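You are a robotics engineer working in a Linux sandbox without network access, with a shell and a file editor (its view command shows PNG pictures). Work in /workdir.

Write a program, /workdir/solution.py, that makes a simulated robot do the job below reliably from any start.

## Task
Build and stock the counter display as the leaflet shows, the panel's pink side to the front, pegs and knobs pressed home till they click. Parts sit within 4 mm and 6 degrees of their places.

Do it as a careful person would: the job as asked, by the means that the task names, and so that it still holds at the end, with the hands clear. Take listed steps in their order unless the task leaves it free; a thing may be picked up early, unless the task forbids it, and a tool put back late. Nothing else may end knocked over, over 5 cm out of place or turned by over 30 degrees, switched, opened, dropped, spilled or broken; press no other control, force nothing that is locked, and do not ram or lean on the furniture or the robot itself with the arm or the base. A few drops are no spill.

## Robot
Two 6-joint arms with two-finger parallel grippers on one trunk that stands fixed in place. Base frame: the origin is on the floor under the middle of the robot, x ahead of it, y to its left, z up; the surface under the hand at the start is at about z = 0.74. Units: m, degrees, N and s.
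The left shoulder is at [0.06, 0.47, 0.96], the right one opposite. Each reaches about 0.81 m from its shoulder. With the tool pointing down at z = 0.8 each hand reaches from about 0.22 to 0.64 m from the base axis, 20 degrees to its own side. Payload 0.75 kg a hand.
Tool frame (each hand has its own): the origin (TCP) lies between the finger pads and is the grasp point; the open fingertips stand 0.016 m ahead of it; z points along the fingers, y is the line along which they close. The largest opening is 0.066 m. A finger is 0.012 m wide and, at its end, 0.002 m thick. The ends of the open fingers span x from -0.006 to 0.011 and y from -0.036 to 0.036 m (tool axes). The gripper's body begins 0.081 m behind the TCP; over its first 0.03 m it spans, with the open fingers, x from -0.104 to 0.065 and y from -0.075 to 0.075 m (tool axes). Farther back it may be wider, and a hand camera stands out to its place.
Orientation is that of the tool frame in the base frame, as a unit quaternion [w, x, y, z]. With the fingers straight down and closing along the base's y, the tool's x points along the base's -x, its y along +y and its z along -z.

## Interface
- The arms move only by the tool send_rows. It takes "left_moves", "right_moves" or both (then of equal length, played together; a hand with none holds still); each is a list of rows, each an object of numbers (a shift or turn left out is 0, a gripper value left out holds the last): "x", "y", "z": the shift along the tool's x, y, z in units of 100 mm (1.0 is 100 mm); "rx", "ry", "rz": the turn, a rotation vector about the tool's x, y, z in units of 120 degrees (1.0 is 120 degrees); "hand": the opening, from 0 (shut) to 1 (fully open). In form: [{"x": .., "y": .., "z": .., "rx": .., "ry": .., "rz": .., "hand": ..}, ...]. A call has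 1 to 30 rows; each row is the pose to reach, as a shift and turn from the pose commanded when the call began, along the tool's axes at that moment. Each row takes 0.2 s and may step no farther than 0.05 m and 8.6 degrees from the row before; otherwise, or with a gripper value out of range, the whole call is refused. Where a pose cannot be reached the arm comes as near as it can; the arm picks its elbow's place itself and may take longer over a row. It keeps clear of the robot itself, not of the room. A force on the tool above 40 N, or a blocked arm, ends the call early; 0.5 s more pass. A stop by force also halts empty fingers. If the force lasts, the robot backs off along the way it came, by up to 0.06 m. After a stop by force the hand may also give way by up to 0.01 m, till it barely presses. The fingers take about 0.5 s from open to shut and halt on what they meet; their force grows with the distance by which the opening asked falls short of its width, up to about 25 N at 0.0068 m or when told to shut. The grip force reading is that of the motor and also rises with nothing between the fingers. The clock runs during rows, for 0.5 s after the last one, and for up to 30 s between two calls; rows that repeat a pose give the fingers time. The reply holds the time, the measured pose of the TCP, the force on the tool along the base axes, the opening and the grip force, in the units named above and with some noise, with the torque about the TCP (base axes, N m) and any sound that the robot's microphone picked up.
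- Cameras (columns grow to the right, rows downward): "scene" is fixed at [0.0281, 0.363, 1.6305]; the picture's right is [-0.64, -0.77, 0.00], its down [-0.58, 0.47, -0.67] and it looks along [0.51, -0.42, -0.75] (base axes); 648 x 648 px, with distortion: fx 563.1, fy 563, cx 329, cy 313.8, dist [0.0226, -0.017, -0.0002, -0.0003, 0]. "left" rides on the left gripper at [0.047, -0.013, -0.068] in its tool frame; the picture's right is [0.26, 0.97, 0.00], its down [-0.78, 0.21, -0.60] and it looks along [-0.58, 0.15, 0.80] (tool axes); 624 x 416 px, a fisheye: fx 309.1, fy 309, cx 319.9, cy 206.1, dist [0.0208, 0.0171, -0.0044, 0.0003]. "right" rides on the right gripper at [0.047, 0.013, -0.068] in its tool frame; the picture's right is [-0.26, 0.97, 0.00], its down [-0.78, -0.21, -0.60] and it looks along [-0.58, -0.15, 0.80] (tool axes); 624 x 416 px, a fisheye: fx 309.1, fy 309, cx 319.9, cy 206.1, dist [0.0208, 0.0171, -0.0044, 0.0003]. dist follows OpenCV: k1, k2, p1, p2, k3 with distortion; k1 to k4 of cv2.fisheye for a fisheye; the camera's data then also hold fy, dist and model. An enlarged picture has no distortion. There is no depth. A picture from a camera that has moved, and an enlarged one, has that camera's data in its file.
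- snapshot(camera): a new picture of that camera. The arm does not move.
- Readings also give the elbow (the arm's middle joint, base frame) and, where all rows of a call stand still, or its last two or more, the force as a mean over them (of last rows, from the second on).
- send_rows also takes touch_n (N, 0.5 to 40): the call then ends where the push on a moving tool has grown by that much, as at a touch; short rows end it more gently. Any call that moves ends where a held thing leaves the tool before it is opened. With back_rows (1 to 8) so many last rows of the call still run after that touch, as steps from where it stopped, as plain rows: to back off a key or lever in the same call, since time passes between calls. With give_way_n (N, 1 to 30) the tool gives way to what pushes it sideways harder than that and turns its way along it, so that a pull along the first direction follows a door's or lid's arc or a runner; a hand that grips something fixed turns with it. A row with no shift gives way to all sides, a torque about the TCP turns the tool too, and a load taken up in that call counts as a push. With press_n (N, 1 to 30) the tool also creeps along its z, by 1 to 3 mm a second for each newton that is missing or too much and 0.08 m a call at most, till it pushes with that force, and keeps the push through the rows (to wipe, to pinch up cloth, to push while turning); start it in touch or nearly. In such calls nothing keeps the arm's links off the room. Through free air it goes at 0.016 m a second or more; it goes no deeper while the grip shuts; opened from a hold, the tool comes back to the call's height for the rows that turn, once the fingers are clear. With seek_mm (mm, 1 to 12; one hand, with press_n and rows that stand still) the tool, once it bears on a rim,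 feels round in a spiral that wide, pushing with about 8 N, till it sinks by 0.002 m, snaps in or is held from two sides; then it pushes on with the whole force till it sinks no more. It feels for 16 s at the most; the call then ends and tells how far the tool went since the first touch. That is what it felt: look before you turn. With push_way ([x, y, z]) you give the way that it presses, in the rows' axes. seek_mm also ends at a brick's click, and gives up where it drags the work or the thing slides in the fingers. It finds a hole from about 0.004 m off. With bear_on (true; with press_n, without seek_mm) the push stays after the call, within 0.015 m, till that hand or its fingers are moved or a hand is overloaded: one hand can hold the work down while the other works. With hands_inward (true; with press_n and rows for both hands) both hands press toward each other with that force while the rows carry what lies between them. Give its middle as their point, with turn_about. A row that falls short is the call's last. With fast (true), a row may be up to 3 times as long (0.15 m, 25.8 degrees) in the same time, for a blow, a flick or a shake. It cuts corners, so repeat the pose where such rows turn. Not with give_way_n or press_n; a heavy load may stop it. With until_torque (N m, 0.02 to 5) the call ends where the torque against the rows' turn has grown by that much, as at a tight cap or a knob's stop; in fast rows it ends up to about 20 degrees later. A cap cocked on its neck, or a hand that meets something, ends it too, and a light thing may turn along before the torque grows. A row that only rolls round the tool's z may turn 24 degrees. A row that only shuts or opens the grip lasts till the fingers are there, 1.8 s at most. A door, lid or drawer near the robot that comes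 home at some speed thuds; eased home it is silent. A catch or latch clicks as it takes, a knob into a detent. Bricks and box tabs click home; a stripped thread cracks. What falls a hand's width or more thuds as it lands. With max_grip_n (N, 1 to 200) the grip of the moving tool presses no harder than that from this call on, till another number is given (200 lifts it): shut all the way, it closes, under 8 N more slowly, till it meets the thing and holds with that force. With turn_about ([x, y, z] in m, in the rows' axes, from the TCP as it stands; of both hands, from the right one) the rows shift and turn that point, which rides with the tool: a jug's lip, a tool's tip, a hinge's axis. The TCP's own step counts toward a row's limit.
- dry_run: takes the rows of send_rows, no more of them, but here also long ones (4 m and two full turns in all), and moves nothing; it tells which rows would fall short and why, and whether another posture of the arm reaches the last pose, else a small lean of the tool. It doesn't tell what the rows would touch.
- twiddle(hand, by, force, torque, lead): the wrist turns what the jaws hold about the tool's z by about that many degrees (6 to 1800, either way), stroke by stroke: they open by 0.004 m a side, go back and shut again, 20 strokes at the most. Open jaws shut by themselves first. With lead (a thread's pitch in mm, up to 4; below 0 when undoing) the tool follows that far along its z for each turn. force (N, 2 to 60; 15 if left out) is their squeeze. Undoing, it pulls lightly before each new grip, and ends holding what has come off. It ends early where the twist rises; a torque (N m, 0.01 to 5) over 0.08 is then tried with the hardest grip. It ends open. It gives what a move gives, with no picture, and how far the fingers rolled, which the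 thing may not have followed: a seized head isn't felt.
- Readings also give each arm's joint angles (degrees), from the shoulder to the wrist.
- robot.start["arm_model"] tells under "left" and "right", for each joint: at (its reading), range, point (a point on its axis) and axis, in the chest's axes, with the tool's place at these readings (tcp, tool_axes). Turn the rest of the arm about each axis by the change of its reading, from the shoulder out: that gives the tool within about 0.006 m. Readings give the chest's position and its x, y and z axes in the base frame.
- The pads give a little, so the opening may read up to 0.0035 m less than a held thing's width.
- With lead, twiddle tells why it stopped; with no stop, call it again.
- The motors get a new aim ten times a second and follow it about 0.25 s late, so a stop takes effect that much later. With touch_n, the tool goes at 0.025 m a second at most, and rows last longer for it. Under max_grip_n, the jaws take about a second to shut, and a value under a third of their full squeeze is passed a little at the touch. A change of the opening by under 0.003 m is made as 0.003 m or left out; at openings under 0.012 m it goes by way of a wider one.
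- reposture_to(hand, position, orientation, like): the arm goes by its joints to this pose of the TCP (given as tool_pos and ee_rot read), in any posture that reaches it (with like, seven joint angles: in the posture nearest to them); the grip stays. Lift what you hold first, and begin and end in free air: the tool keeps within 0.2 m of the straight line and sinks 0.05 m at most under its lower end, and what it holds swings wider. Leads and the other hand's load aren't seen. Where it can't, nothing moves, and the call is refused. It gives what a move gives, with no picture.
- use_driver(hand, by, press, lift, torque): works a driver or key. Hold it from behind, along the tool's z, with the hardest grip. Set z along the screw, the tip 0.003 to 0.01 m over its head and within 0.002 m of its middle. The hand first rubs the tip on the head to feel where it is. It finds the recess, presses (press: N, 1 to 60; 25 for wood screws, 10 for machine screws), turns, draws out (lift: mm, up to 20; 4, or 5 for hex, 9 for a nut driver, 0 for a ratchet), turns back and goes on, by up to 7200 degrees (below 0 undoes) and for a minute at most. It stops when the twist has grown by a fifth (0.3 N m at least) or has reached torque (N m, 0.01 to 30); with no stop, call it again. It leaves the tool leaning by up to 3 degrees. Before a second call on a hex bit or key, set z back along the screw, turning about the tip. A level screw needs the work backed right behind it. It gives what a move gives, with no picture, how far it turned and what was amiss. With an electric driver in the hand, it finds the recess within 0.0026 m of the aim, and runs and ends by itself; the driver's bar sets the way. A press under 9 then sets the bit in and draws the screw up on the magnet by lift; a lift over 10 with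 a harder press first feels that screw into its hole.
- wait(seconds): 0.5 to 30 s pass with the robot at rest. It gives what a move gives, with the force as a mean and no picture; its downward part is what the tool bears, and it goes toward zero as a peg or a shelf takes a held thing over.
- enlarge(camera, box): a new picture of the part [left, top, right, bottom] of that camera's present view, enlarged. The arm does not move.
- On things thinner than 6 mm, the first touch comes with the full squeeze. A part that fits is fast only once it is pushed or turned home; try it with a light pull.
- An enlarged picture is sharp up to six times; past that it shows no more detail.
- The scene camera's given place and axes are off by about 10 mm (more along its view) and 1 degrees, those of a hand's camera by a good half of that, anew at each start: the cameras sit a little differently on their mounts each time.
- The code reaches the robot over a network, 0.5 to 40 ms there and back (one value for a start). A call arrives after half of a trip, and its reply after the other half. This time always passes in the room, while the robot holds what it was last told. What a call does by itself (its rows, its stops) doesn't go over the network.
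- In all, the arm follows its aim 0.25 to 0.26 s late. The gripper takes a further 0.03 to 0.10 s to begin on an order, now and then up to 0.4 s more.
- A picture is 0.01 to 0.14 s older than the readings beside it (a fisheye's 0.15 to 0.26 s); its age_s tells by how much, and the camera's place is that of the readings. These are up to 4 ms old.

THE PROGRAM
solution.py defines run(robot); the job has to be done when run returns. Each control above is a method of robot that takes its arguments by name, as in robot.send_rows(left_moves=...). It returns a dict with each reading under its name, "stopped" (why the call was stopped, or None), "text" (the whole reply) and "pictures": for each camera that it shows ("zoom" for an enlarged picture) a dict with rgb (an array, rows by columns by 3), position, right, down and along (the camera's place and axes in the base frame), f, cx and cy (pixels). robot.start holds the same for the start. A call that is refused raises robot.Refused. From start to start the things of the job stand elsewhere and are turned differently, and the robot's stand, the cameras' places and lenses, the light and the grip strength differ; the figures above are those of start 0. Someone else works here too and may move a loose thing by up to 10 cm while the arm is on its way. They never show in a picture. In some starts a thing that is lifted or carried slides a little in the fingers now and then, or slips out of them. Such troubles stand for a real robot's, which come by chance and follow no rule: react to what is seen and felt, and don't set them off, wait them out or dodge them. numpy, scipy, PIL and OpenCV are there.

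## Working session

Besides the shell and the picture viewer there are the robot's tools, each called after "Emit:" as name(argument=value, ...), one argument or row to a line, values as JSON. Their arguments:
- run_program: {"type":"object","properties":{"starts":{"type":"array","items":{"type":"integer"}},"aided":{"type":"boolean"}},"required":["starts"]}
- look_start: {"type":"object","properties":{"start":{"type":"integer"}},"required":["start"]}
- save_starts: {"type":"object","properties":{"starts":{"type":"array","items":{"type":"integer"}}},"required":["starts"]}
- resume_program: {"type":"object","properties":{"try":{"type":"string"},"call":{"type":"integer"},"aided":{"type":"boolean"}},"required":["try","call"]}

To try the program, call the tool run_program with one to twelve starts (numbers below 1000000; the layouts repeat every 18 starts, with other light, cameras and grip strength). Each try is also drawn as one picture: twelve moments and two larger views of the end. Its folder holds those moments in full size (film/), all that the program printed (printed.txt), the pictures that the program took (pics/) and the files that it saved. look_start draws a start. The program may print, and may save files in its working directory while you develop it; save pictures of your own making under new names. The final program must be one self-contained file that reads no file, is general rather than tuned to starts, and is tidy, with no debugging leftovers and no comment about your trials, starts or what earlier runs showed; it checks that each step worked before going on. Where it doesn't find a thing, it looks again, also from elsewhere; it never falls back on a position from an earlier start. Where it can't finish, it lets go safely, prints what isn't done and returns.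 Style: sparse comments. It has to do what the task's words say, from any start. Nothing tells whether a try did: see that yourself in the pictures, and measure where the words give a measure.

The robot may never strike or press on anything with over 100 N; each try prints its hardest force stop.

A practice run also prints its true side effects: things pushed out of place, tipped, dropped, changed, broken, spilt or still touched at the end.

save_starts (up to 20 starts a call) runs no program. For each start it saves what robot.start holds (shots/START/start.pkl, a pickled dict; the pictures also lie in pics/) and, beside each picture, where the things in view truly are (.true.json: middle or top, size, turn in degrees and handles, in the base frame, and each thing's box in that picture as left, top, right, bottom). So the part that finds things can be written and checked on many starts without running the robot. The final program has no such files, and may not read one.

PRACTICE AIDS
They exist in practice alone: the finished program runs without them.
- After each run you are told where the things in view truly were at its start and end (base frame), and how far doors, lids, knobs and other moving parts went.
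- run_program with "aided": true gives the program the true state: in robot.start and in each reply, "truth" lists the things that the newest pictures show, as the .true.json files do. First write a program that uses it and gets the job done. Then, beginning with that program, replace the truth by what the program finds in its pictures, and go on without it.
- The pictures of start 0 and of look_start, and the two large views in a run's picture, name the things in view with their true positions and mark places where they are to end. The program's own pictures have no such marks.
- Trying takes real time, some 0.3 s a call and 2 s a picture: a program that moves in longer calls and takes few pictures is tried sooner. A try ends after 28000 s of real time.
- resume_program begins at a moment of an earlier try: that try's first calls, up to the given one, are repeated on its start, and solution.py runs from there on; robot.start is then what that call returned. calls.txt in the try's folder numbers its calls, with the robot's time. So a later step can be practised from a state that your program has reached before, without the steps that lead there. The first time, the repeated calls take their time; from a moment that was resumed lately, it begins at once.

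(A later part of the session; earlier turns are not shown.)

```bash
cd /workdir; cat src/06_motion.py src/07_looking.py
```

```text
# ---------------------------------------------------------------- moving

EFFORT = np.array([0.55, 0.5, 0.4, 0.2, 0.22, 0.14])  # metres of way that a radian of each joint counts for
HARDLY = np.array([0.02, 0.03, 0.04, 0.2, 0.08, 0.2]) * DEG
MARGIN = 0.022
PLATFORM_X, PLATFORM_Z = 0.185, 0.84


def eased(length):
    """Shares of a way that is `length` full steps long, slow at both ends."""
    steps = np.r_[0.5, np.ones(max(0, int(np.ceil(length - 1.45)))), 0.6, 0.27, 0.1]
    return np.cumsum(steps) / steps.sum()


def strides(poses, step, turn_step):
    """The length of each move between poses, in steps of the given sizes."""
    turns = norm(rotvec(np.swapaxes(poses[:-1, :3, :3], 1, 2) @ poses[1:, :3, :3]))
    return np.maximum(norm(np.diff(poses[:, :3, 3], axis=0)) / step, turns / turn_step)


class Mover:
    """Drives the arms and keeps them off what is known of the room."""

    def __init__(self, robot):
        self.robot = robot
        self.belief = Belief()
        self.left, self.right = self.arms = [Arm(self.belief, side, robot.start) for side in ("left", "right")]
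        self.things, self.fixtures = [], []
        self.heard = ""

    def other(self, arm):
        return self.right if arm is self.left else self.left

    # ------------------------------------------------------------ clearance

    def obstacles(self, skip=()):
        return [(body.shape, body.pose) for body in self.things + self.fixtures if body.known and body not in skip]

    def gaps(self, centres, radii, skip=(), arm=None, most=0.05, floor=TABLE):
        """For each set of spheres, its smallest gap to the room and to the given arm."""
        points = centres.reshape(-1, 3)
        sizes = np.broadcast_to(radii, centres.shape[:-1]).ravel()
        x, y, z = points.T
        gap = np.minimum(np.minimum(z - floor, np.maximum(x - PLATFORM_X, z - PLATFORM_Z)) - sizes, most)

        def within(low, high):
            near = np.flatnonzero((z < high[2] + sizes + most) & (z > low[2] - sizes - most))
            reach = (sizes[near] + most)[:, None]
            return near[((points[near] > low - reach) & (points[near] < high + reach)).all(1)]

        for shape, place in self.obstacles(skip):
            corners = apply(place, np.vstack([solid.corners for solid in shape.solids]))
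            near = within(corners.min(0), corners.max(0))
            if len(near):
                gap[near] = np.minimum(gap[near], shape.distance(apply(inv(place), points[near])) - sizes[near])
        if arm:
            theirs, their_radii = arm.beads(arm.joints)
            for part in np.array_split(np.arange(len(theirs)), [5, 13]):
                reach = their_radii[part, None]
                near = within((theirs[part] - reach).min(0), (theirs[part] + reach).max(0))
                if len(near):
                    apart = (cdist(points[near], theirs[part]) - their_radii[part]).min(1)
                    gap[near] = np.minimum(gap[near], apart - sizes[near] - 0.008)
        return gap.reshape(centres.shape[:-1]).min(-1)

    def clearance(self, arm, q, width=None, load=None, skip=(), alone=False):
        centres, radii = arm.beads(q, width, load)
        return self.gaps(centres, radii, [*skip, arm.load], None if alone else self.other(arm))

    def route(self, arm, goal, skip=()):
        """Corner points of a free way in joint space, if one is found."""
        ends = np.array([arm.joints, goal])
        load = arm.load_beads()
        room = self.clearance(arm, ends, None, load, skip)
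        tools = arm.tool_at(ends)

        def reach(a, b):
            """How far the straight way from a to b is free."""
            q = np.linspace(a, b, int(norm((b - a) * EFFORT) / 0.012) + 2)
            gone = cdist(arm.tool_at(q)[:, :3, 3], tools[:, :3, 3])
            needed = np.minimum((room - 0.002 + 0.25 * gone).min(1), MARGIN)
            free = (leeway(q) > min(0, leeway(ends).min() - 0.01)) & (self.clearance(arm, q, None, load, skip) >= needed)
            return b if free.all() else q[max(0, int(0.8 * (free.argmin() - 1)))]

        def grow(tree, towards):
            nearest = tree[norm((np.array([way[-1] for way in tree]) - towards) * EFFORT).argmin()]
            tree.append(nearest + [reach(nearest[-1], towards)])
            return tree[-1]

        def length(way):
            return norm(np.diff(way, axis=0) * EFFORT).sum() + 0.05 * len(way)

        if reach(ends[0], goal) is goal:
            return [goal]
        trees, found = [[[ends[0]]], [[ends[1]]]], []
        for k in range(500):
            up, back, inward = RNG.uniform(0, (0.25, 0.1, 0.1)) * RNG.uniform(0.2, 1)
            tool = tools[k % 2]
            aside = shifted(tool, up * Z - back * tool[:3, 2] + inward * unit((arm.shoulder - tool[:3, 3]) * [1, 1, 0]))
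            drawn = ends[0] + RNG.uniform(0, 1, 6) * (ends[1] - ends[0]) + RNG.normal(size=6) * 0.3 - (0, 0.3, 0.1, 0, 0, 0)
            first = grow(trees[k % 2], arm.solve(aside)[0] if k < 8 or k % 6 < 2 else drawn)
            second = grow(trees[1 - k % 2], first[-1])
            if second[-1] is first[-1]:
                found.append((first + second[-2::-1])[::1 - 2 * (k % 2)])
            if found and k > 16:
                break
        else:
            return None
        way = min(found, key=length)
        for _ in range(12 * len(way)):
            i, j = np.sort(RNG.choice(len(way) - 1, 2, replace=False)) if len(way) > 2 else (0, 0)
            a, b = (way[k] + share * (way[k + 1] - way[k]) for k, share in ((i, RNG.choice((0, 0, 0.5))), (j, RNG.choice((1, 1, 0.5)))))
            shorter = [corner for corner, _ in itertools.groupby(map(tuple, np.round(way[:i + 1] + [a, b] + way[j + 1:], 9)))]
            if length(shorter) < length(way) - 1e-6 and reach(a, b) is b:
                way = list(np.array(shorter))
        return way[1:]

    # ------------------------------------------------------------ commands

    def take(self, reply):
        for arm in self.arms:
            before = arm.joints
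            arm.read(reply)
            arm.wander(before)
        self.heard += reply["text"]

    def send(self, arm, commands, hand=None, **options):
        """Plays joint commands as rows. Returns whether they all ran."""
        poses = [arm.command]
        for goal in arm.flange(np.array(commands)):
            n = int(strides(np.array([poses[-1], goal]), 0.049, 8.4 * DEG)[0]) + 1
            poses += list(between(poses[-1], goal, np.arange(1, n + 1) / n))
        while len(poses) > 1:
            twists = np.array([offset(poses[0], goal) for goal in poses[1:31]])
            twists = twists[:np.argmax(np.r_[norm(twists[:, 3:]) > 160 * DEG, True])]
            rows = [dict(zip(("x", "y", "z", "rx", "ry", "rz"), map(float, np.r_[t[:3] * 10, t[3:] / (120 * DEG)])))
                    for t in twists]
            if hand is not None:
                rows[0]["hand"] = float(np.clip(hand / OPENING, 0, 1))
            reply = self.robot.send_rows(**{arm.side + "_moves": rows}, **options)
            self.take(reply)
            poses = poses[len(rows):]
            arm.command, arm.calls = poses[0], arm.calls + 1
            if reply["stopped"] or any(words in reply["text"] for words in ("stopped in row", "out of reach")):
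                arm.command, arm.calls = arm.flange(arm.rest(arm.joints)), np.inf
                return False
        return True

    def follow(self, arm, path, force=None, hand=None, rest=False):
        """Leads the joints along a path, ahead of their sag and friction."""
        path = np.array(path)
        start, way = arm.joints, np.zeros(6)
        commands = []
        forces = np.broadcast_to(np.zeros(3) if force is None else force, (len(path), np.shape(force)[-1] if np.ndim(force) else 3))
        for before, q, push in zip([start, *path], path, forces):
            way = np.where(abs(q - before) > 2e-5, np.sign(q - before), way)
            commands.append(arm.rest(q) + way * arm.play(q) + arm.give(q, push))
        done = self.send(arm, commands + commands[-1:] + [arm.rest(path[-1])] * rest, hand)
        if done and force is None:
            moved = abs(path[-1] - path[max(-len(path), -5)]) > 0.8 * DEG
            arm.drift = arm.drift + 0.4 * moved * np.clip(path[-1] - arm.joints, -0.6 * DEG, 0.6 * DEG)
        return done

    def resume(self, arm):
        """Makes the commanded pose known again."""
        goal = arm.flange(arm.rest(arm.joints) - arm.drift)
        x, y, z, w = Rotation.from_matrix(goal[:3, :3]).as_quat()
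        try:
            self.take(self.robot.reposture_to(hand=arm.side, position=goal[:3, 3].tolist(), orientation=[w, x, y, z],
                                              like=np.insert(arm.joints * arm.mirror / DEG, 2, 0).tolist()))
        except self.robot.Refused:
            return
        arm.command, arm.drift, arm.calls = goal, np.zeros(6), 0

    def travel(self, arm, goal, skip=(), pace=1.0, hand=None, way_made=True):
        """Goes round the obstacles to a pose or to joint angles."""
        if arm.calls > 15:
            self.resume(arm)
        if np.ndim(goal) == 2:
            goal, slack = arm.solve(goal)
            if slack < -0.03:
                raise Trouble(f"out of the {arm.side} arm's reach")
        way, path = self.route(arm, goal, skip), [arm.joints]
        if not way and not self.other(arm).load and way_made:
            self.park(self.other(arm), False)
            way = self.route(arm, goal, skip)
        if not way:
            raise Trouble(f"no free way for the {arm.side} arm")
        for corner in way:
            poses = arm.flange(np.linspace(path[-1], corner, 20))
            length = max(19 * strides(poses, 0.043, 7.5 * DEG).max(), abs(corner - path[-1]).max() / (9 * DEG))
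            path += list(path[-1] + eased(length / pace)[:, None] * (corner - path[-1]))
        if not self.follow(arm, path[1:], hand=None if arm.load else hand, rest=True):
            raise Trouble(f"the {arm.side} arm was stopped on its way")

    def line(self, arm, goal, step=0.012, force=None):
        """Moves the tool straight to a true pose, with a force behind it if one is given."""
        start = arm.tool.pose
        length = strides(np.array([start, goal]), step, min(step / 0.18, 7 * DEG))[0]
        path, slack = arm.solve(between(start, goal, eased(length)))
        if slack[-1] < -0.12:
            raise Trouble(f"out of the {arm.side} arm's reach")
        return self.follow(arm, path, force)

    def ease(self, arm, goal, step=0.003, force=np.zeros(3), learn=0.15):
        """A short, exact move. Joints that hardly have to turn keep their command; the others' misses are noted."""
        start, q = arm.joints, arm.solve(goal)[0]
        way = np.sign(q - start) * (abs(q - start) > HARDLY)
        first, last = (np.where(way.astype(bool) | force.any(), arm.rest(k) + way * arm.play(k) + arm.give(k, force),
                                arm.refine(start, arm.command)) for k in (start, q))
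        shares = eased(norm((goal - arm.tool.pose)[:3, 3]) / step)
        done = self.send(arm, first + shares[1:, None] * (last - first))
        miss = learn * abs(way) * np.clip(q - arm.joints, -0.5 * DEG, 0.5 * DEG)
        arm.drift, arm.stick = arm.drift + miss, np.clip(arm.stick + way * miss, -0.7 * FRICTION, FRICTION)
        return done

    def settle(self, arm, goal, point=(0, 0, 0), tolerance=0.6 * MM, lean=0.7 * DEG, tries=8, loose=None):
        """Corrects the tool till a point of it is where `goal` has it; along `loose` it matters less."""
        stretch = np.eye(3) - (0 if loose is None else 0.7 * np.outer(loose, loose))
        for _ in range(tries):
            q, now = arm.joints, arm.tool.pose
            miss, tilt = stretch @ (apply(goal, point) - apply(now, point)), rotvec(goal[:3, :3] @ now[:3, :3].T)
            if norm(miss) < tolerance and norm(tilt) < lean:
                return True
            slope = arm.jacobian(arm.true(q), apply(now, point) - arm.errors[12:])
            weight = 0.6 * tolerance / lean
            rows = np.vstack([stretch @ slope[:3], weight * slope[3:]])
            wish = np.r_[miss, weight * tilt * (norm(tilt) > 0.6 * lean)]
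            step = np.linalg.solve(rows.T @ rows + np.diag([1e-5, 1e-3, 1e-5, 2e-3, 2e-3, 1e-4]), rows.T @ wish)
            step *= abs(step) * norm(rows.T) > 0.25 * tolerance
            held = arm.refine(q, arm.command) - arm.rest(q)
            edge = np.sign(step) * arm.play(q)
            held = np.where((edge - held) * step > 0, held + 0.85 * (edge - held), held)
            if not self.send(arm, [arm.rest(q) + held + step] * 2):
                break
        return False

    def grip(self, arm, width, force=None):
        options = {} if force is None else {"max_grip_n": force}
        self.send(arm, [arm.refine(arm.joints, arm.command)], width, **options)

    def relax(self, arm):
        """Takes the push off the tool."""
        self.send(arm, [arm.rest(arm.joints)] * 2)

    def park(self, arm, way_made=True):
        self.travel(arm, aim((0.27, 0.45 * arm.sign, 1.07), 0, 5 * DEG), way_made=way_made)

# ---------------------------------------------------------------- looking

FLOOR = variances(0.12, 0.08)
CELL = 0.004
MAP_X, MAP_Y = np.arange(0.16, 0.86, CELL), np.arange(-0.62, 0.56, CELL)


class Shot:
    """A view, with its camera and the arms as they stood."""

    def __init__(self, view, camera, arms):
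        self.view, self.camera = view, camera
        self.stance = [(arm.joints, arm.width) for arm in arms]


def shadowed(points, eyes, centres, radii):
    """Whether any of the spheres lies between each point and its eye."""
    eyes = np.broadcast_to(eyes, points.shape)
    way, length = unit(points - eyes), norm(points - eyes)[:, None]
    reach = way @ centres.T - (way * eyes).sum(1)[:, None]
    along = np.clip(reach, 0, length)
    return (cdist(eyes, centres, "sqeuclidean") - 2 * along * reach + along ** 2 < radii ** 2).any(1)


class Watcher(Mover):
    """Takes pictures and lets the belief learn from them."""

    def __init__(self, robot):
        super().__init__(robot)
        pictures = robot.start["pictures"]
        self.scene = Body(self.belief, "scene")
        self.scene.put(camera_pose(pictures["scene"]), variances(np.array([8, 8, 16]), 0.8))
        self.lenses = {name: View(picture) for name, picture in pictures.items()}
        self.gains = {name: 1.0 for name in pictures}

    def owner(self, camera):
        return next((arm for arm in self.arms if arm.camera is camera), None)

    def picture(self, camera, target=None, radius=None):
        """A new picture, enlarged round a point of the room if one is given."""
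        lens, zoom = self.lenses[camera.name], None
        if target is not None:
            seen = apply(inv(camera.pose), target)
            half = max(lens.width / 12, lens.focal[0] * radius / norm(seen))
            if half < 0.42 * lens.height:
                middle = np.clip(lens.project(seen), half, [lens.width - half, lens.height - half])
                zoom = [int(v) for v in (*(middle - half), *(middle + half))]
        reply = self.robot.enlarge(camera=camera.name, box=zoom) if zoom else self.robot.snapshot(camera=camera.name)
        picture = next(iter(reply["pictures"].values()))
        arm = self.owner(camera)
        if arm:
            arm.joints = arm.refine(arm.joints, camera_pose(picture) @ inv(arm.mount))
        return picture

    def shoot(self, camera, target=None, radius=None):
        return Shot(View(self.picture(camera, target, radius), self.gains[camera.name]), camera, self.arms)

    def balance(self, camera, pictures):
        """Sets a camera's colour gains so that the table has its usual colour."""
        colours = []
        for picture in pictures:
            view = View(picture)
            pixels = view.project(apply(inv(camera_pose(picture)), grid(MAP_X[20:130:2], MAP_Y[40:250:2], [TABLE])))
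            column, row = pixels[view.shows(pixels)].astype(int).T
            seen = view.rgb[row, column]
            colours.append(seen[(seen[:, 1] > 1.04 * seen[:, 0]) & (seen[:, 1] > 0.27) & (seen[:, 1] < 0.93)])
        colours = np.concatenate(colours)
        if len(colours) > 50:
            tint = TABLE_COLOUR / np.median(colours / colours[:, 1:2], 0)
            self.gains[camera.name] = tint * 0.55 / np.median(colours[:, 1])

    def recall(self, stance):
        for arm, (joints, width) in zip(self.arms, stance):
            before, arm.joints, arm.width = arm.joints, joints, width
            arm.wander(before)

    def blinds(self, camera):
        """The robot's spheres that can stand before a camera."""
        spheres = []
        for arm in self.arms:
            centres, radii = arm.beads(arm.joints)
            part = slice(13, 13 + 2 * len(FINGER)) if arm.camera is camera else slice(None)
            spheres.append(np.column_stack([centres, radii + 0.0008])[part])
        return np.vstack(spheres)

    def covered(self, points, eyes, spheres, skip=()):
        hidden = shadowed(points, eyes, spheres[:, :3], spheres[:, 3]) | (points[:, 2] < TABLE - 0.002)
        for shape, place in self.obstacles(skip):
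            back = inv(place)
            for solid in shape.solids:
                hidden |= solid.blocks(apply(back, points), apply(back, eyes))
        return hidden

    def study(self, shot, body, least=0.5):
        """Fits a body to a shot; learns from it if the picture bears out enough of the body's edges.
        Returns that share and the number of those edge points, or None if the body is out of sight."""
        camera = shot.camera.pose
        rows, spheres = body.slope_from(shot.camera), self.blinds(shot.camera)
        distance = max(0.05, body.shape.distance(apply(inv(body.pose), camera[None, :3, 3]))[0])
        view = shot.view.reduced(body.shape.roughness * shot.view.focal[0] / distance)
        blur = 0.5 * distance / view.focal[0] / MM
        floor = FLOOR + variances(blur, blur * MM / body.shape.radius() / DEG)
        found = match(view, body.shape, inv(camera) @ body.pose, rows @ self.belief.cov @ rows.T + floor,
                      lambda points: self.covered(apply(camera, points), camera[:3, 3], spheres, [body]))
        if found is None:
            return None
        if found[2] >= least:
            self.belief.learn(rows, found[0], found[1], floor)
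        return found[2], found[3]

    def look(self, camera, bodies, target=None, radius=None):
        shot = self.shoot(camera, target, radius)
        return [self.study(shot, body) for body in bodies if body.known]

    def calibrate(self, arm, shot):
        """Finds where a hand's camera sits, from its view of the fingers."""
        arm.tool.shape = fingers_shape(arm.width)
        rows = arm.tool.slope_from(arm.camera)
        found = match(shot.view, arm.tool.shape, inv(arm.camera.local), rows @ self.belief.cov @ rows.T + FLOOR,
                      lambda points: np.zeros(len(points), bool))
        if found and found[2] > 0.75:
            self.belief.learn(rows, found[0], found[1], FLOOR / 4)
            return True
        return False

    def vantage(self, arm, points, rate, near=0.13, far=0.28, skip=(), ahead=()):
        """Joints from which an arm's camera sees the points; rate scores the directions towards it.
        They keep clear of the other arm, also at the joints that lie ahead of that."""
        points = np.reshape(points, (-1, 3))
        count = 6000
        ways, reach = unit(RNG.normal(size=(count, 3)) + 0.4 * Z), RNG.uniform(near, far, count)
        eyes = points.mean(0) + ways * reach[:, None]
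        gaze = frame(arm.camera.local[:3, 3], (-0.36, 0.12 * arm.sign, 0.92), Y)
        q, slack = arm.solve(frame(eyes, -ways, RNG.normal(size=(count, 3))) @ inv(gaze))
        score = rate(ways) - 2.0 * reach - 0.5 * norm((q - arm.joints) * EFFORT)
        order = np.argsort(-score)
        order = order[(slack[order] > 0.08) & np.isfinite(score[order])]
        other = self.other(arm)
        now, spheres, best = other.joints, np.column_stack(other.beads(other.joints)), (-np.inf, None)
        for some in np.array_split(order, np.arange(250, len(order), 250)) if len(order) else ():
            if score[some[0]] + 1 < best[0]:
                break
            ends = (points + 0.004 * ways[some, None]).reshape(-1, 3)
            unseen = self.covered(ends, np.repeat(eyes[some], len(points), 0), spheres, skip).reshape(-1, len(points))
            room = np.inf
            for other.joints in (*ahead, now):
                room = np.minimum(room, self.clearance(arm, q[some], None, arm.load_beads()))
            rated = np.where(room > MARGIN, score[some] - 3 * unseen.mean(1) + 20 * room, -np.inf)
            best = max(best, (rated.max(), q[some[rated.argmax()]]), key=lambda choice: choice[0])
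        if best[1] is None:
            raise Trouble(f"the {arm.side} hand finds no place to look from")
        return best[1]

    # ------------------------------------------------------------ searching

    def chart(self, shots, colour, *heights):
        """How well the shots agree that each place of the table has a colour at all the given heights."""
        total, count = np.zeros((2, len(heights), len(MAP_X), len(MAP_Y)), np.float32)
        for k, height in enumerate(heights):
            for shot in shots:
                view = shot.view
                pixels = view.project(apply(inv(shot.place), grid(MAP_X, MAP_Y, [height]))).reshape(len(MAP_X), -1, 2)
                weight = view.shows(pixels) * view.sample(shot.clear, pixels)
                total[k] += weight * np.log(0.1 + 0.9 * view.sample(view.like(colour), pixels))
                count[k] += weight
        agreed = (np.exp(total / np.maximum(count, 1e-6)) - 0.1) / 0.9
        return (np.clip(agreed, 0, 1) * np.clip(count - 0.5, 0, 1)).prod(0) ** (1 / len(heights))

    def frame_shots(self, shots):
        """Notes for each shot where its camera was, and where the robot did not hide the room."""
        now = Shot(None, None, self.arms).stance
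        for shot in shots:
            self.recall(shot.stance)
            shot.place, shot.clear = shot.camera.pose, np.ones(shot.view.rgb.shape[:2], np.float32)
            spheres = self.blinds(shot.camera)
            centres = apply(inv(shot.place), spheres[:, :3])
            rims = centres[:, None] + (1.15 * spheres[:, 3] + 0.002)[:, None, None] * \
                np.array([ring_of(unit(centre), 10) for centre in centres])
            for rim in shot.view.project(rims[(rims[..., 2] > 0.002).all(1)]):
                cv2.fillConvexPoly(shot.clear, np.clip(rim, -9999, 9999).astype(np.int32), 0)
        self.recall(now)


def spots(chart, length, width=None, rim=8.0, most=1, row=(0,)):
    """The best places (score, x, y, yaw) on a chart for a rectangle, for several of them side by side
    in a row, or for a disc if it has no width."""
    half = int((length / 2 + max(row) + 2 * rim) * MM / CELL)
    points = grid(*[np.arange(-half, half + 1)] * 2) * CELL / MM
    yaws = np.arange(0, 180, min(15.0, 450 / (length / 2 + max(row)))) * DEG if width else np.zeros(1)
    scores = []
    for yaw in yaws:
        turned = points @ spin(2, yaw)[:2, :2]
        outside = np.min([(abs(turned - [0, side]) - [length / 2, width / 2]).max(1) for side in row], 0) \
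            if width else norm(points) - length / 2
        inner, outer = np.clip(0.5 - outside / 4, 0, 1), (outside > rim / 2) & (outside < 1.5 * rim)
        kernel = (inner / inner.sum() - outer / outer.sum()).reshape(2 * half + 1, -1).astype(np.float32)
        scores.append(cv2.filter2D(chart, -1, kernel, borderType=cv2.BORDER_CONSTANT))
    best, turned = np.max(scores, 0), yaws[np.argmax(scores, 0)]
    found = []
    for _ in range(most):
        i, j = np.unravel_index(best.argmax(), best.shape)
        found.append((best[i, j], MAP_X[i], MAP_Y[j], turned[i, j]))
        cv2.circle(best, (int(j), int(i)), int(max(20, 0.6 * (width or length)) * MM / CELL), -1, -1)
    return found
```

```bash
cd /workdir; cat src/08_finding.py src/09_handling.py
```

```text
# ---------------------------------------------------------------- finding the parts

SURVEY = np.array([[10, 23, 61, -2, 102, -70], [52, 20, 54, -26, 103, -56], [35, 26, 55, 25, 103, 20],
                   [37, 35, 34, 24, 100, 64], [42, 25, 55, 4, 76, 121]]) * DEG
CARD_ORDER = ("red", "yellow", "blue", "purple")  # left to right, as on the leaflet
TUB_ORDER = ("black", "orange", "green")


def standing(x, y, z, yaw):
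    return pose((x, y, z), spin(2, yaw))


def facing(x, y, yaw):
    """Of yaw and its opposite, the one that turns a thing's front to the robot."""
    return yaw + np.pi * (heading(yaw + np.pi / 2) @ (x, y, 0) < 0)


def level(shift, yaw, lean=0.1, height=0.2):
    """The covariance of a thing that stands on a known surface."""
    return variances(np.array([shift, shift, height]), np.array([lean, lean, yaw]))


class Finder(Watcher):
    """Finds the parts on the table."""

    def __init__(self, robot):
        super().__init__(robot)

        def part(name, shape):
            self.things.append(Body(self.belief, name, shape))
            return self.things[-1]

        self.base, self.panel, self.header = (part(name, shape()) for name, shape in (
            ("base", base_shape), ("panel", panel_shape), ("header", header_shape)))
        self.posts = [part("post", post_shape()) for _ in range(2)]
        self.pegs = [part("peg", peg_shape()) for _ in range(4)]
        self.cards = [part(colour + " card", card_shape(colour)) for colour in CARD_ORDER]
        self.knobs = [part("knob", knob_shape()) for _ in range(2)]
        self.tubs = [part(colour + " tub", tub_shape(colour)) for colour in TUB_ORDER]
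        self.rest_noted = False

    def review(self, body, shots, least=0.5):
        """Fits a body to earlier shots. Returns how many edge points bear it out, and what share they are."""
        now, good, total = Shot(None, None, self.arms).stance, 0.0, 1e-6
        for shot in shots:
            self.recall(shot.stance)
            found = self.study(shot, body, least)
            if found:
                good, total = good + found[1] * (found[0] >= least), total + found[1] / max(found[0], 0.05)
        self.recall(now)
        return good, good / total

    def identify(self, bodies, guesses, cov, shots, least=0.5):
        """Keeps the guess at the bodies' poses that the shots bear out best, if any is good enough."""
        before = self.belief.save()
        best = (0.0, before)
        for guess in guesses:
            for body, place in zip(bodies, guess):
                body.put(place, cov)
            ahead = sorted(shots, key=lambda shot: -apply(inv(shot.place), guess[0][:3, 3])[2] /
                           norm(shot.place[:3, 3] - guess[0][:3, 3]) ** 1.5)
            good, share = np.mean([self.review(body, ahead, least) for body in bodies], 0)
            if good * share > best[0] and share > 0.7 * least:
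                best = (good * share, self.belief.save())
            self.belief.restore(before)
        self.belief.restore(best[1])
        return best[0] > 0

    def vacant(self, height, margin=0.004):
        """The places of a chart that nothing known takes up."""
        points = grid(MAP_X, MAP_Y, [height])[:, None]
        return (self.gaps(points, 0.0) > margin).reshape(len(MAP_X), -1)

    def fix(self, name, shape, place, beside):
        """Notes a fixture, whose place is as well known as that of a part beside it."""
        body = next((body for body in self.fixtures if body.name == name), None)
        if not body:
            body = Body(self.belief, name, shape)
            self.fixtures.append(body)
        body.put(standing(*place[:2, 3], TABLE, bearing(place[:3, 0])), np.zeros((6, 6)), beside)
        body.attach(None)

    def find_base(self, shots):
        height = TABLE + BASE_HEIGHT * MM
        for _, x, y, yaw in spots(self.chart(shots, "white", height), 330, 150, 20, 3):
            if self.identify([self.base], [[standing(x, y, height, yaw + half)] for half in (0, np.pi)],
                             level(20, 5), shots, 0.65):
                return

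    def find_sheets(self, shots):
        _, x, y, yaw = spots(self.chart(shots, "pink", 0.80, 0.865), 273, 30, 16)[0]
        guess, rack = standing(x, y, 0.876, facing(x, y, yaw)), rack_shape(146, 39, 18)
        self.fix("sheet rack", rack, guess @ pose(-0.015 * Y), None)
        if self.identify([self.panel], [[guess]], level(10, 2, 3.0, 1.5), shots):
            foot = self.panel.pose @ pose(-PANEL_HEIGHT * MM * Z)
            self.fix("sheet rack", rack, foot @ pose(-0.026 * Y), self.panel)
            beside = standing(*apply(foot, -0.053 * Y)[:2], 0.794, bearing(foot[:3, 0]))
            if self.identify([self.header], [[beside]], level(5, 1, 2.0, 1.5), shots, 0.4):
                self.fix("sheet rack", rack, self.header.pose @ pose(0.026 * Y), self.header)

    def find_posts(self, shots):
        ends = np.array(spots(self.chart(shots, "wood", 0.84, 0.89, 0.94), 22, most=2))[:, 1:3]
        yaw = bearing(ends[1] - ends[0]) + np.pi / 2
        guesses = [[standing(x, y, 0.955, yaw + half) @ pose(-4 * MM * X) for x, y in ends] for half in (0, np.pi)]
        if self.identify(self.posts, guesses, level(4, 4, 0.7, 1.0), shots):
            self.fix("post rack", rack_shape(56, 21, 30), standing(*ends.mean(0), 0, yaw + np.pi / 2), self.posts[0])

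    def find_cards(self, shots):
        found = np.array([spots(self.chart(shots, card.shape.colour, 0.775, 0.815), 48, 8)[0] for card in self.cards])
        middle, square = found[:, 1:3].mean(0), cv2.minAreaRect(found[:, 1:3].astype(np.float32))[2] * DEG
        yaw = max((square, square + np.pi / 2), key=lambda yaw: np.cos(2 * (found[:, 3] - yaw)).sum())
        yaw = facing(*middle, yaw)
        if self.identify(self.cards, [[standing(x, y, 0.8105, yaw) for _, x, y, _ in found]], level(2, 2, 1.5, 1.0), shots):
            self.fix("card rack", rack_shape(76, 46, 13), standing(*middle, 0, yaw), self.cards[0])

    def find_pegs(self, shots):
        chart = self.chart(shots, "steel", 0.761) * self.vacant(0.765, 0.01)
        row = np.array([-69, -23, 23, 69])
        _, x, y, yaw = spots(chart, 52, 10, row=row)[0]
        places = (x, y, 0.7605) + row[:, None] * MM * heading(yaw + np.pi / 2)
        guesses = [[frame(place, heading(yaw + half), Z) @ pose(0.023 * Z) for place in places] for half in (0, np.pi)]
        if self.identify(self.pegs, guesses, variances(np.array([2.5, 0.7, 3]), np.array([1.5, 3, 0])), shots):
            self.fix("peg rack", rack_shape(84, 13, 12), standing(x, y, 0, yaw + np.pi / 2), self.pegs[0])

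    def find_rest(self, shots):
        """Notes the low rack that may be empty, and the leaflet."""
        self.rest_noted = True
        score, x, y, yaw = spots(self.chart(shots, "wood", 0.748) * self.vacant(0.747, 0.006), 88, 32)[0]
        if score > 0.35:
            self.fix("knob rack", rack_shape(45, 16, 8), standing(x, y, 0, yaw), self.base)
        paper = cv2.blur(self.chart(shots, "white", 0.745) * self.vacant(0.765, 0.02), (3, 3)) > 0.45
        outlines = cv2.findContours(paper.astype(np.uint8), cv2.RETR_EXTERNAL, cv2.CHAIN_APPROX_SIMPLE)[0]
        if outlines:
            hull = cv2.approxPolyDP(cv2.convexHull(max(outlines, key=cv2.contourArea)), 2, True)[:, 0]
            hull = np.column_stack([MAP_X[hull[:, 1]], MAP_Y[hull[:, 0]]])
            a, b = max(zip(hull, np.roll(hull, 1, 0)),
                       key=lambda ends: np.ptp(ends, 0)[1] * (np.mean(ends, 0)[0] < hull[:, 0].max() - 0.02))
            half = norm(b - a) / 2 / MM + 10
            board = [(u, v, z) for u in (-half, half + 80) for v, z in ((0, 0), (80, 300), (200, 0))]
            middle = (a + b) / 2
            self.fix("leaflet", Shape("white").block(board, False),
                     standing(*middle, 0, facing(*middle, bearing(b - a))), self.base)

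    def find_knob(self, knob, shots):
        chart = self.chart(shots, "pink", 0.755) * self.vacant(0.76)
        for score, x, y, _ in spots(chart, 26, most=3):
            if score > 0.2 and self.identify([knob], [[pose((x, y, 0.754))]], variances(3, 0), shots):
                return

    def find_tub(self, tub, shots):
        chart = self.chart(shots, tub.shape.colour, 0.782) * self.vacant(0.77)
        for score, x, y, _ in spots(chart, 42, most=4):
            if score > 0.08 and self.identify([tub], [[pose((x, y, 0.782))]], level(3, 0, 0.3, 0.5), shots):
                return

    def find_all(self, shots):
        searches = [([self.base], self.find_base), ([self.panel, self.header], self.find_sheets),
                    (self.posts, self.find_posts), (self.cards, self.find_cards), (self.pegs, self.find_pegs)]
        for bodies, find in searches:
            if not all(body.known for body in bodies):
                self.frame_shots(shots)
                find(shots)
        if len(self.fixtures) == 4 and not self.rest_noted:
            self.find_rest(shots)
        for bodies, find in ((self.tubs, self.find_tub), (self.knobs, self.find_knob)):
            for body in bodies:
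                if not body.known:
                    find(body, shots)

    def survey(self):
        """Looks over the whole table with both hands, and again from other places for what is missing."""
        shots = []
        for attempt in range(3):
            pictures = []
            for arm in self.arms:
                self.park(self.other(arm))
                for joints in SURVEY:
                    joints = (joints + attempt * RNG.uniform(-1, 1, 6) * [0.12, 0, 0, 0.15, 0, 0.3]) * arm.mirror
                    raised = joints - np.arange(attempt, 12)[:, None] * (0, 0.05, 0, 0, 0, 0)
                    self.travel(arm, raised[np.argmax(self.clearance(arm, raised, OPENING) > MARGIN)], hand=OPENING)
                    pictures.append((arm, self.picture(arm.camera), Shot(None, arm.camera, self.arms)))
                self.balance(arm.camera, [picture for owner, picture, _ in pictures if owner is arm])
            self.park(self.right)
            for arm, picture, shot in pictures:
                shot.view, arm.width = View(picture, self.gains[arm.side]), shot.stance[arm is self.right][1]
                self.calibrate(arm, shot)
                shots.append(shot)
            self.find_all(shots)
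            if all(body.known for body in self.things):
                return
        raise Trouble("not found: " + ", ".join(body.name for body in self.things if not body.known))

    def search(self, body):
        """Looks for a part round the place where it was last, then over the whole table."""
        last, body.known, body.parent = np.r_[body.position[:2], TABLE + 0.02], False, None
        arm = self.left if (last[1] > -0.05 or self.right.load) and not self.left.load else self.right
        self.park(self.other(arm))
        shots = []
        for side in unit(heading(bearing(arm.shoulder - last) + np.array([0, 1.4, -1.4, 2.6])) + 1.5 * Z):
            self.travel(arm, self.vantage(arm, last, lambda ways: 6 * ways @ side, 0.2, 0.32), hand=OPENING)
            shots.append(self.shoot(arm.camera))
            if len(shots) > 2:
                self.frame_shots(shots)
                self.find_all(shots)
            if body.known:
                return
        self.survey()

# ---------------------------------------------------------------- handling

TIP = np.array([0.0037, 0, 0.016])  # the middle between the fingertips, in the tool frame
STAND_OFF = 0.045


def pinches(points, closings, ways):
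    """Tool poses with the fingertips at the points, closing along the given lines and pointing the given ways."""
    poses = frame(points, ways, closings)
    return np.concatenate([poses, poses @ turn(np.pi * Z)]) @ pose(-TIP)


def leaning(azimuths, tilts):
    return heading(azimuths) * np.sin(tilts)[:, None] - Z * np.cos(tilts)[:, None]


def backed(poses, distance):
    return poses @ pose(-distance * Z)


class Lost(Trouble):
    """A part is not where it was thought to be."""

    def __init__(self, body):
        super().__init__(f"the {body.name} is not where it was")
        self.body = body


class Handler(Finder):
    """Takes parts up and sets them down."""

    def fitness(self, arm, stations, width, skip, bonus, most=150):
        """Rates sets of tool poses by their reach and room; -inf where any pose of a set is no good."""
        q, slack = arm.solve(stations)
        smooth = (abs(np.diff(q, axis=1)).max((1, 2), initial=0) < 1.2)
        comfort = 2 * np.minimum(slack.min(1), 0.3) - 12 * np.maximum(33 * DEG - q[..., 2].min(1), 0)
        score = np.where((slack.min(1) > 0.02) & smooth, bonus + comfort, -np.inf)
        rated = np.full(len(score), -np.inf)
        order = np.argsort(-score)[:np.isfinite(score).sum()]
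        for some in np.array_split(order, np.arange(most, len(order), most))[:8]:
            if len(some):
                room = self.clearance(arm, q[some].reshape(-1, 6), width, None, skip, True).reshape(len(some), -1).min(1)
                rated[some] = np.where(room > 0.0015, score[some] - 0.004 / np.clip(room, 1e-4, 0.02), -np.inf)
            if np.isfinite(rated).sum() > most / 3:
                break
        return rated

    def pick_stations(self, body, grasps, lift):
        tools = body.pose @ grasps
        return np.stack([backed(tools, STAND_OFF), backed(tools, STAND_OFF / 2), tools, shifted(tools, lift)], -3)

    def place_stations(self, tools, hover):
        return np.stack([shifted(tools, hover), tools, backed(tools, STAND_OFF / 2), backed(tools, STAND_OFF)], -3)

    def choose(self, body, grasps, bonus, opening, lift, targets=None, hover=None, held=None):
        """The arm and grasp (with its number) that suit both where a part is and one of the poses it may be given."""
        best, held = (-np.inf, None, None, None), grasps if held is None else held
        for arm in (arm for arm in self.arms if not arm.load):
            score, hand = bonus, arm.hand_beads(opening)[::3]
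            for poses, beads, room in ((held, arm.palm, 0.005), (backed(grasps, STAND_OFF), hand, 0.012)):
                gaps = body.shape.distance(apply(poses, beads[:, :3])) - beads[:, 3]
                score = np.where(gaps.min(1) > room, score, -np.inf)
            if targets is not None:
                stations = self.place_stations(targets[:, None] @ held, hover)
                q, slack = arm.solve(self.pick_stations(body, grasps, lift))
                swing = abs(arm.solve(stations[:, :, 0])[0] - q[:, -1])[..., 3:].sum(-1)
                score = self.fitness(arm, stations.reshape(-1, *stations.shape[2:]), opening, [body],
                                     (np.where(slack.min(1) > 0.02, score, -np.inf) - 0.06 * swing).ravel(), 400)
                score = score.reshape(len(targets), -1).max(0)
            score = self.fitness(arm, self.pick_stations(body, grasps, lift), opening, [body], score)
            best = max(best, (score.max(), arm, grasps[score.argmax()], score.argmax()), key=lambda choice: choice[0])
        if best[1] is None:
            raise Trouble(f"no way to hold the {body.name}")
        print("GRASP", body.name, best[1].side, fmt(apply(best[2], TIP) / MM), "z", fmt(best[2][:3, 2], 2), "x", fmt(best[2][:3, 0], 2), round(best[0], 2))
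        return best[1:]

    def make_way(self, arm, goal):
        """Parks the other arm if it stands near where this one is going."""
        other = self.other(arm)
        mine = arm.beads(np.linspace(arm.joints, arm.solve(goal)[0], 4)[1:])[0].reshape(-1, 3)
        if cdist(mine, other.beads(other.joints)[0]).min() < 0.14:
            self.park(other)

    def sight(self, camera, body, point=(0, 0, 0), radius=None, others=(), least=0.5):
        """Looks at a point of a body. Returns whether the body is there."""
        target = apply(body.pose, point)
        shot = self.shoot(camera, None if radius is None else target, radius)
        found = self.study(shot, body, least)
        for other in others:
            self.study(shot, other, least)
        return found is not None and found[0] >= least

    def approach(self, arm, body, grasp, opening, doubt, radius=None, tolerance=1 * MM):
        """Brings the open fingers round a part, having looked at it from close by."""
        arm.opening = opening
        self.make_way(arm, body.pose @ grasp)
        self.travel(arm, backed(body.pose @ grasp, STAND_OFF), hand=opening)
        body.loosen(doubt)
        if not self.sight(arm.camera, body, apply(grasp, TIP), radius):
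            raise Lost(body)
        self.line(arm, backed(body.pose @ grasp, 0.022))
        self.settle(arm, backed(body.pose @ grasp, 0.022), TIP, 1.5 * tolerance, 1.5 * DEG, 3, arm.tool.pose[:3, 2])
        if not self.sight(arm.camera, body, apply(grasp, TIP), radius):
            raise Lost(body)
        self.line(arm, body.pose @ grasp, 0.008)
        self.settle(arm, body.pose @ grasp, TIP, tolerance, 1.0 * DEG, 5)

    def clasp(self, arm, body, grasp, thickness, more=0.003, play=2.0):
        """Shuts the fingers on a part, which then rides with the tool."""
        self.send(arm, [arm.rest(arm.joints) + arm.give(arm.joints, -Z)], 0)
        if not thickness - 0.0042 < arm.width < thickness + more or arm.width < 0.0004:
            self.release(arm)
            raise Trouble(f"the fingers missed the {body.name}")
        body.attach(arm.tool)
        body.local = shifted(body.local, -apply(body.local @ grasp, TIP)[1] * Y)
        body.loosen(variances(np.array([0.5, 0.3, 0.5]) * play, play), arm.tool.pose @ pose(TIP))
        arm.load, arm.held_width = body, min(arm.width, thickness)

    def check_hold(self, arm):
        if arm.width < arm.held_width - 0.0035 or arm.width < 0.0003:
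            part, arm.load = arm.load, None
            part.attach(None)
            raise Lost(part)

    def release(self, arm, doubt=variances(1.0, 1.0), opening=None):
        """Opens the fingers and draws them straight back."""
        body, arm.load = arm.load, None
        if body:
            body.attach(None)
            body.loosen(doubt)
        self.grip(arm, opening or arm.opening)
        self.line(arm, backed(arm.tool.pose, STAND_OFF))

    def best_target(self, arm, targets, hover, bonus=0.0):
        """Of the poses that the load may be given, the one that suits the arm best."""
        stations = self.place_stations(targets @ inv(arm.load.local), hover)
        score = self.fitness(arm, stations, min(arm.opening, arm.width + 0.016), [arm.load], bonus)
        if np.isinf(score.max()):
            raise Trouble(f"no way to set the {arm.load.name} down")
        return targets[score.argmax()]

    def lift(self, arm, height):
        """Raises the load straight up, or leaves it where it is if it sticks."""
        start, name = arm.tool.pose, arm.load.name
        risen = self.line(arm, shifted(start, height * Z), 0.008)
        self.check_hold(arm)
        if not risen or (arm.tool.pose - start)[2, 3] < height - 0.014:
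            self.line(arm, start, 0.006)
            self.release(arm)
            raise Trouble(f"the {name} did not come up")

    def set_down(self, arm, target):
        """Lowers the load to a pose on a surface and lets go."""
        goal = target @ inv(arm.load.local)
        self.make_way(arm, goal)
        self.travel(arm, shifted(goal, 0.04 * Z))
        self.line(arm, shifted(goal, 0.004 * Z))
        self.line(arm, shifted(goal, -0.001 * Z), 0.003, -1.5 * Z)
        self.release(arm, level(1.5, 0, 0.3, 0.5) if arm.load in self.tubs else variances(2, 5))
```

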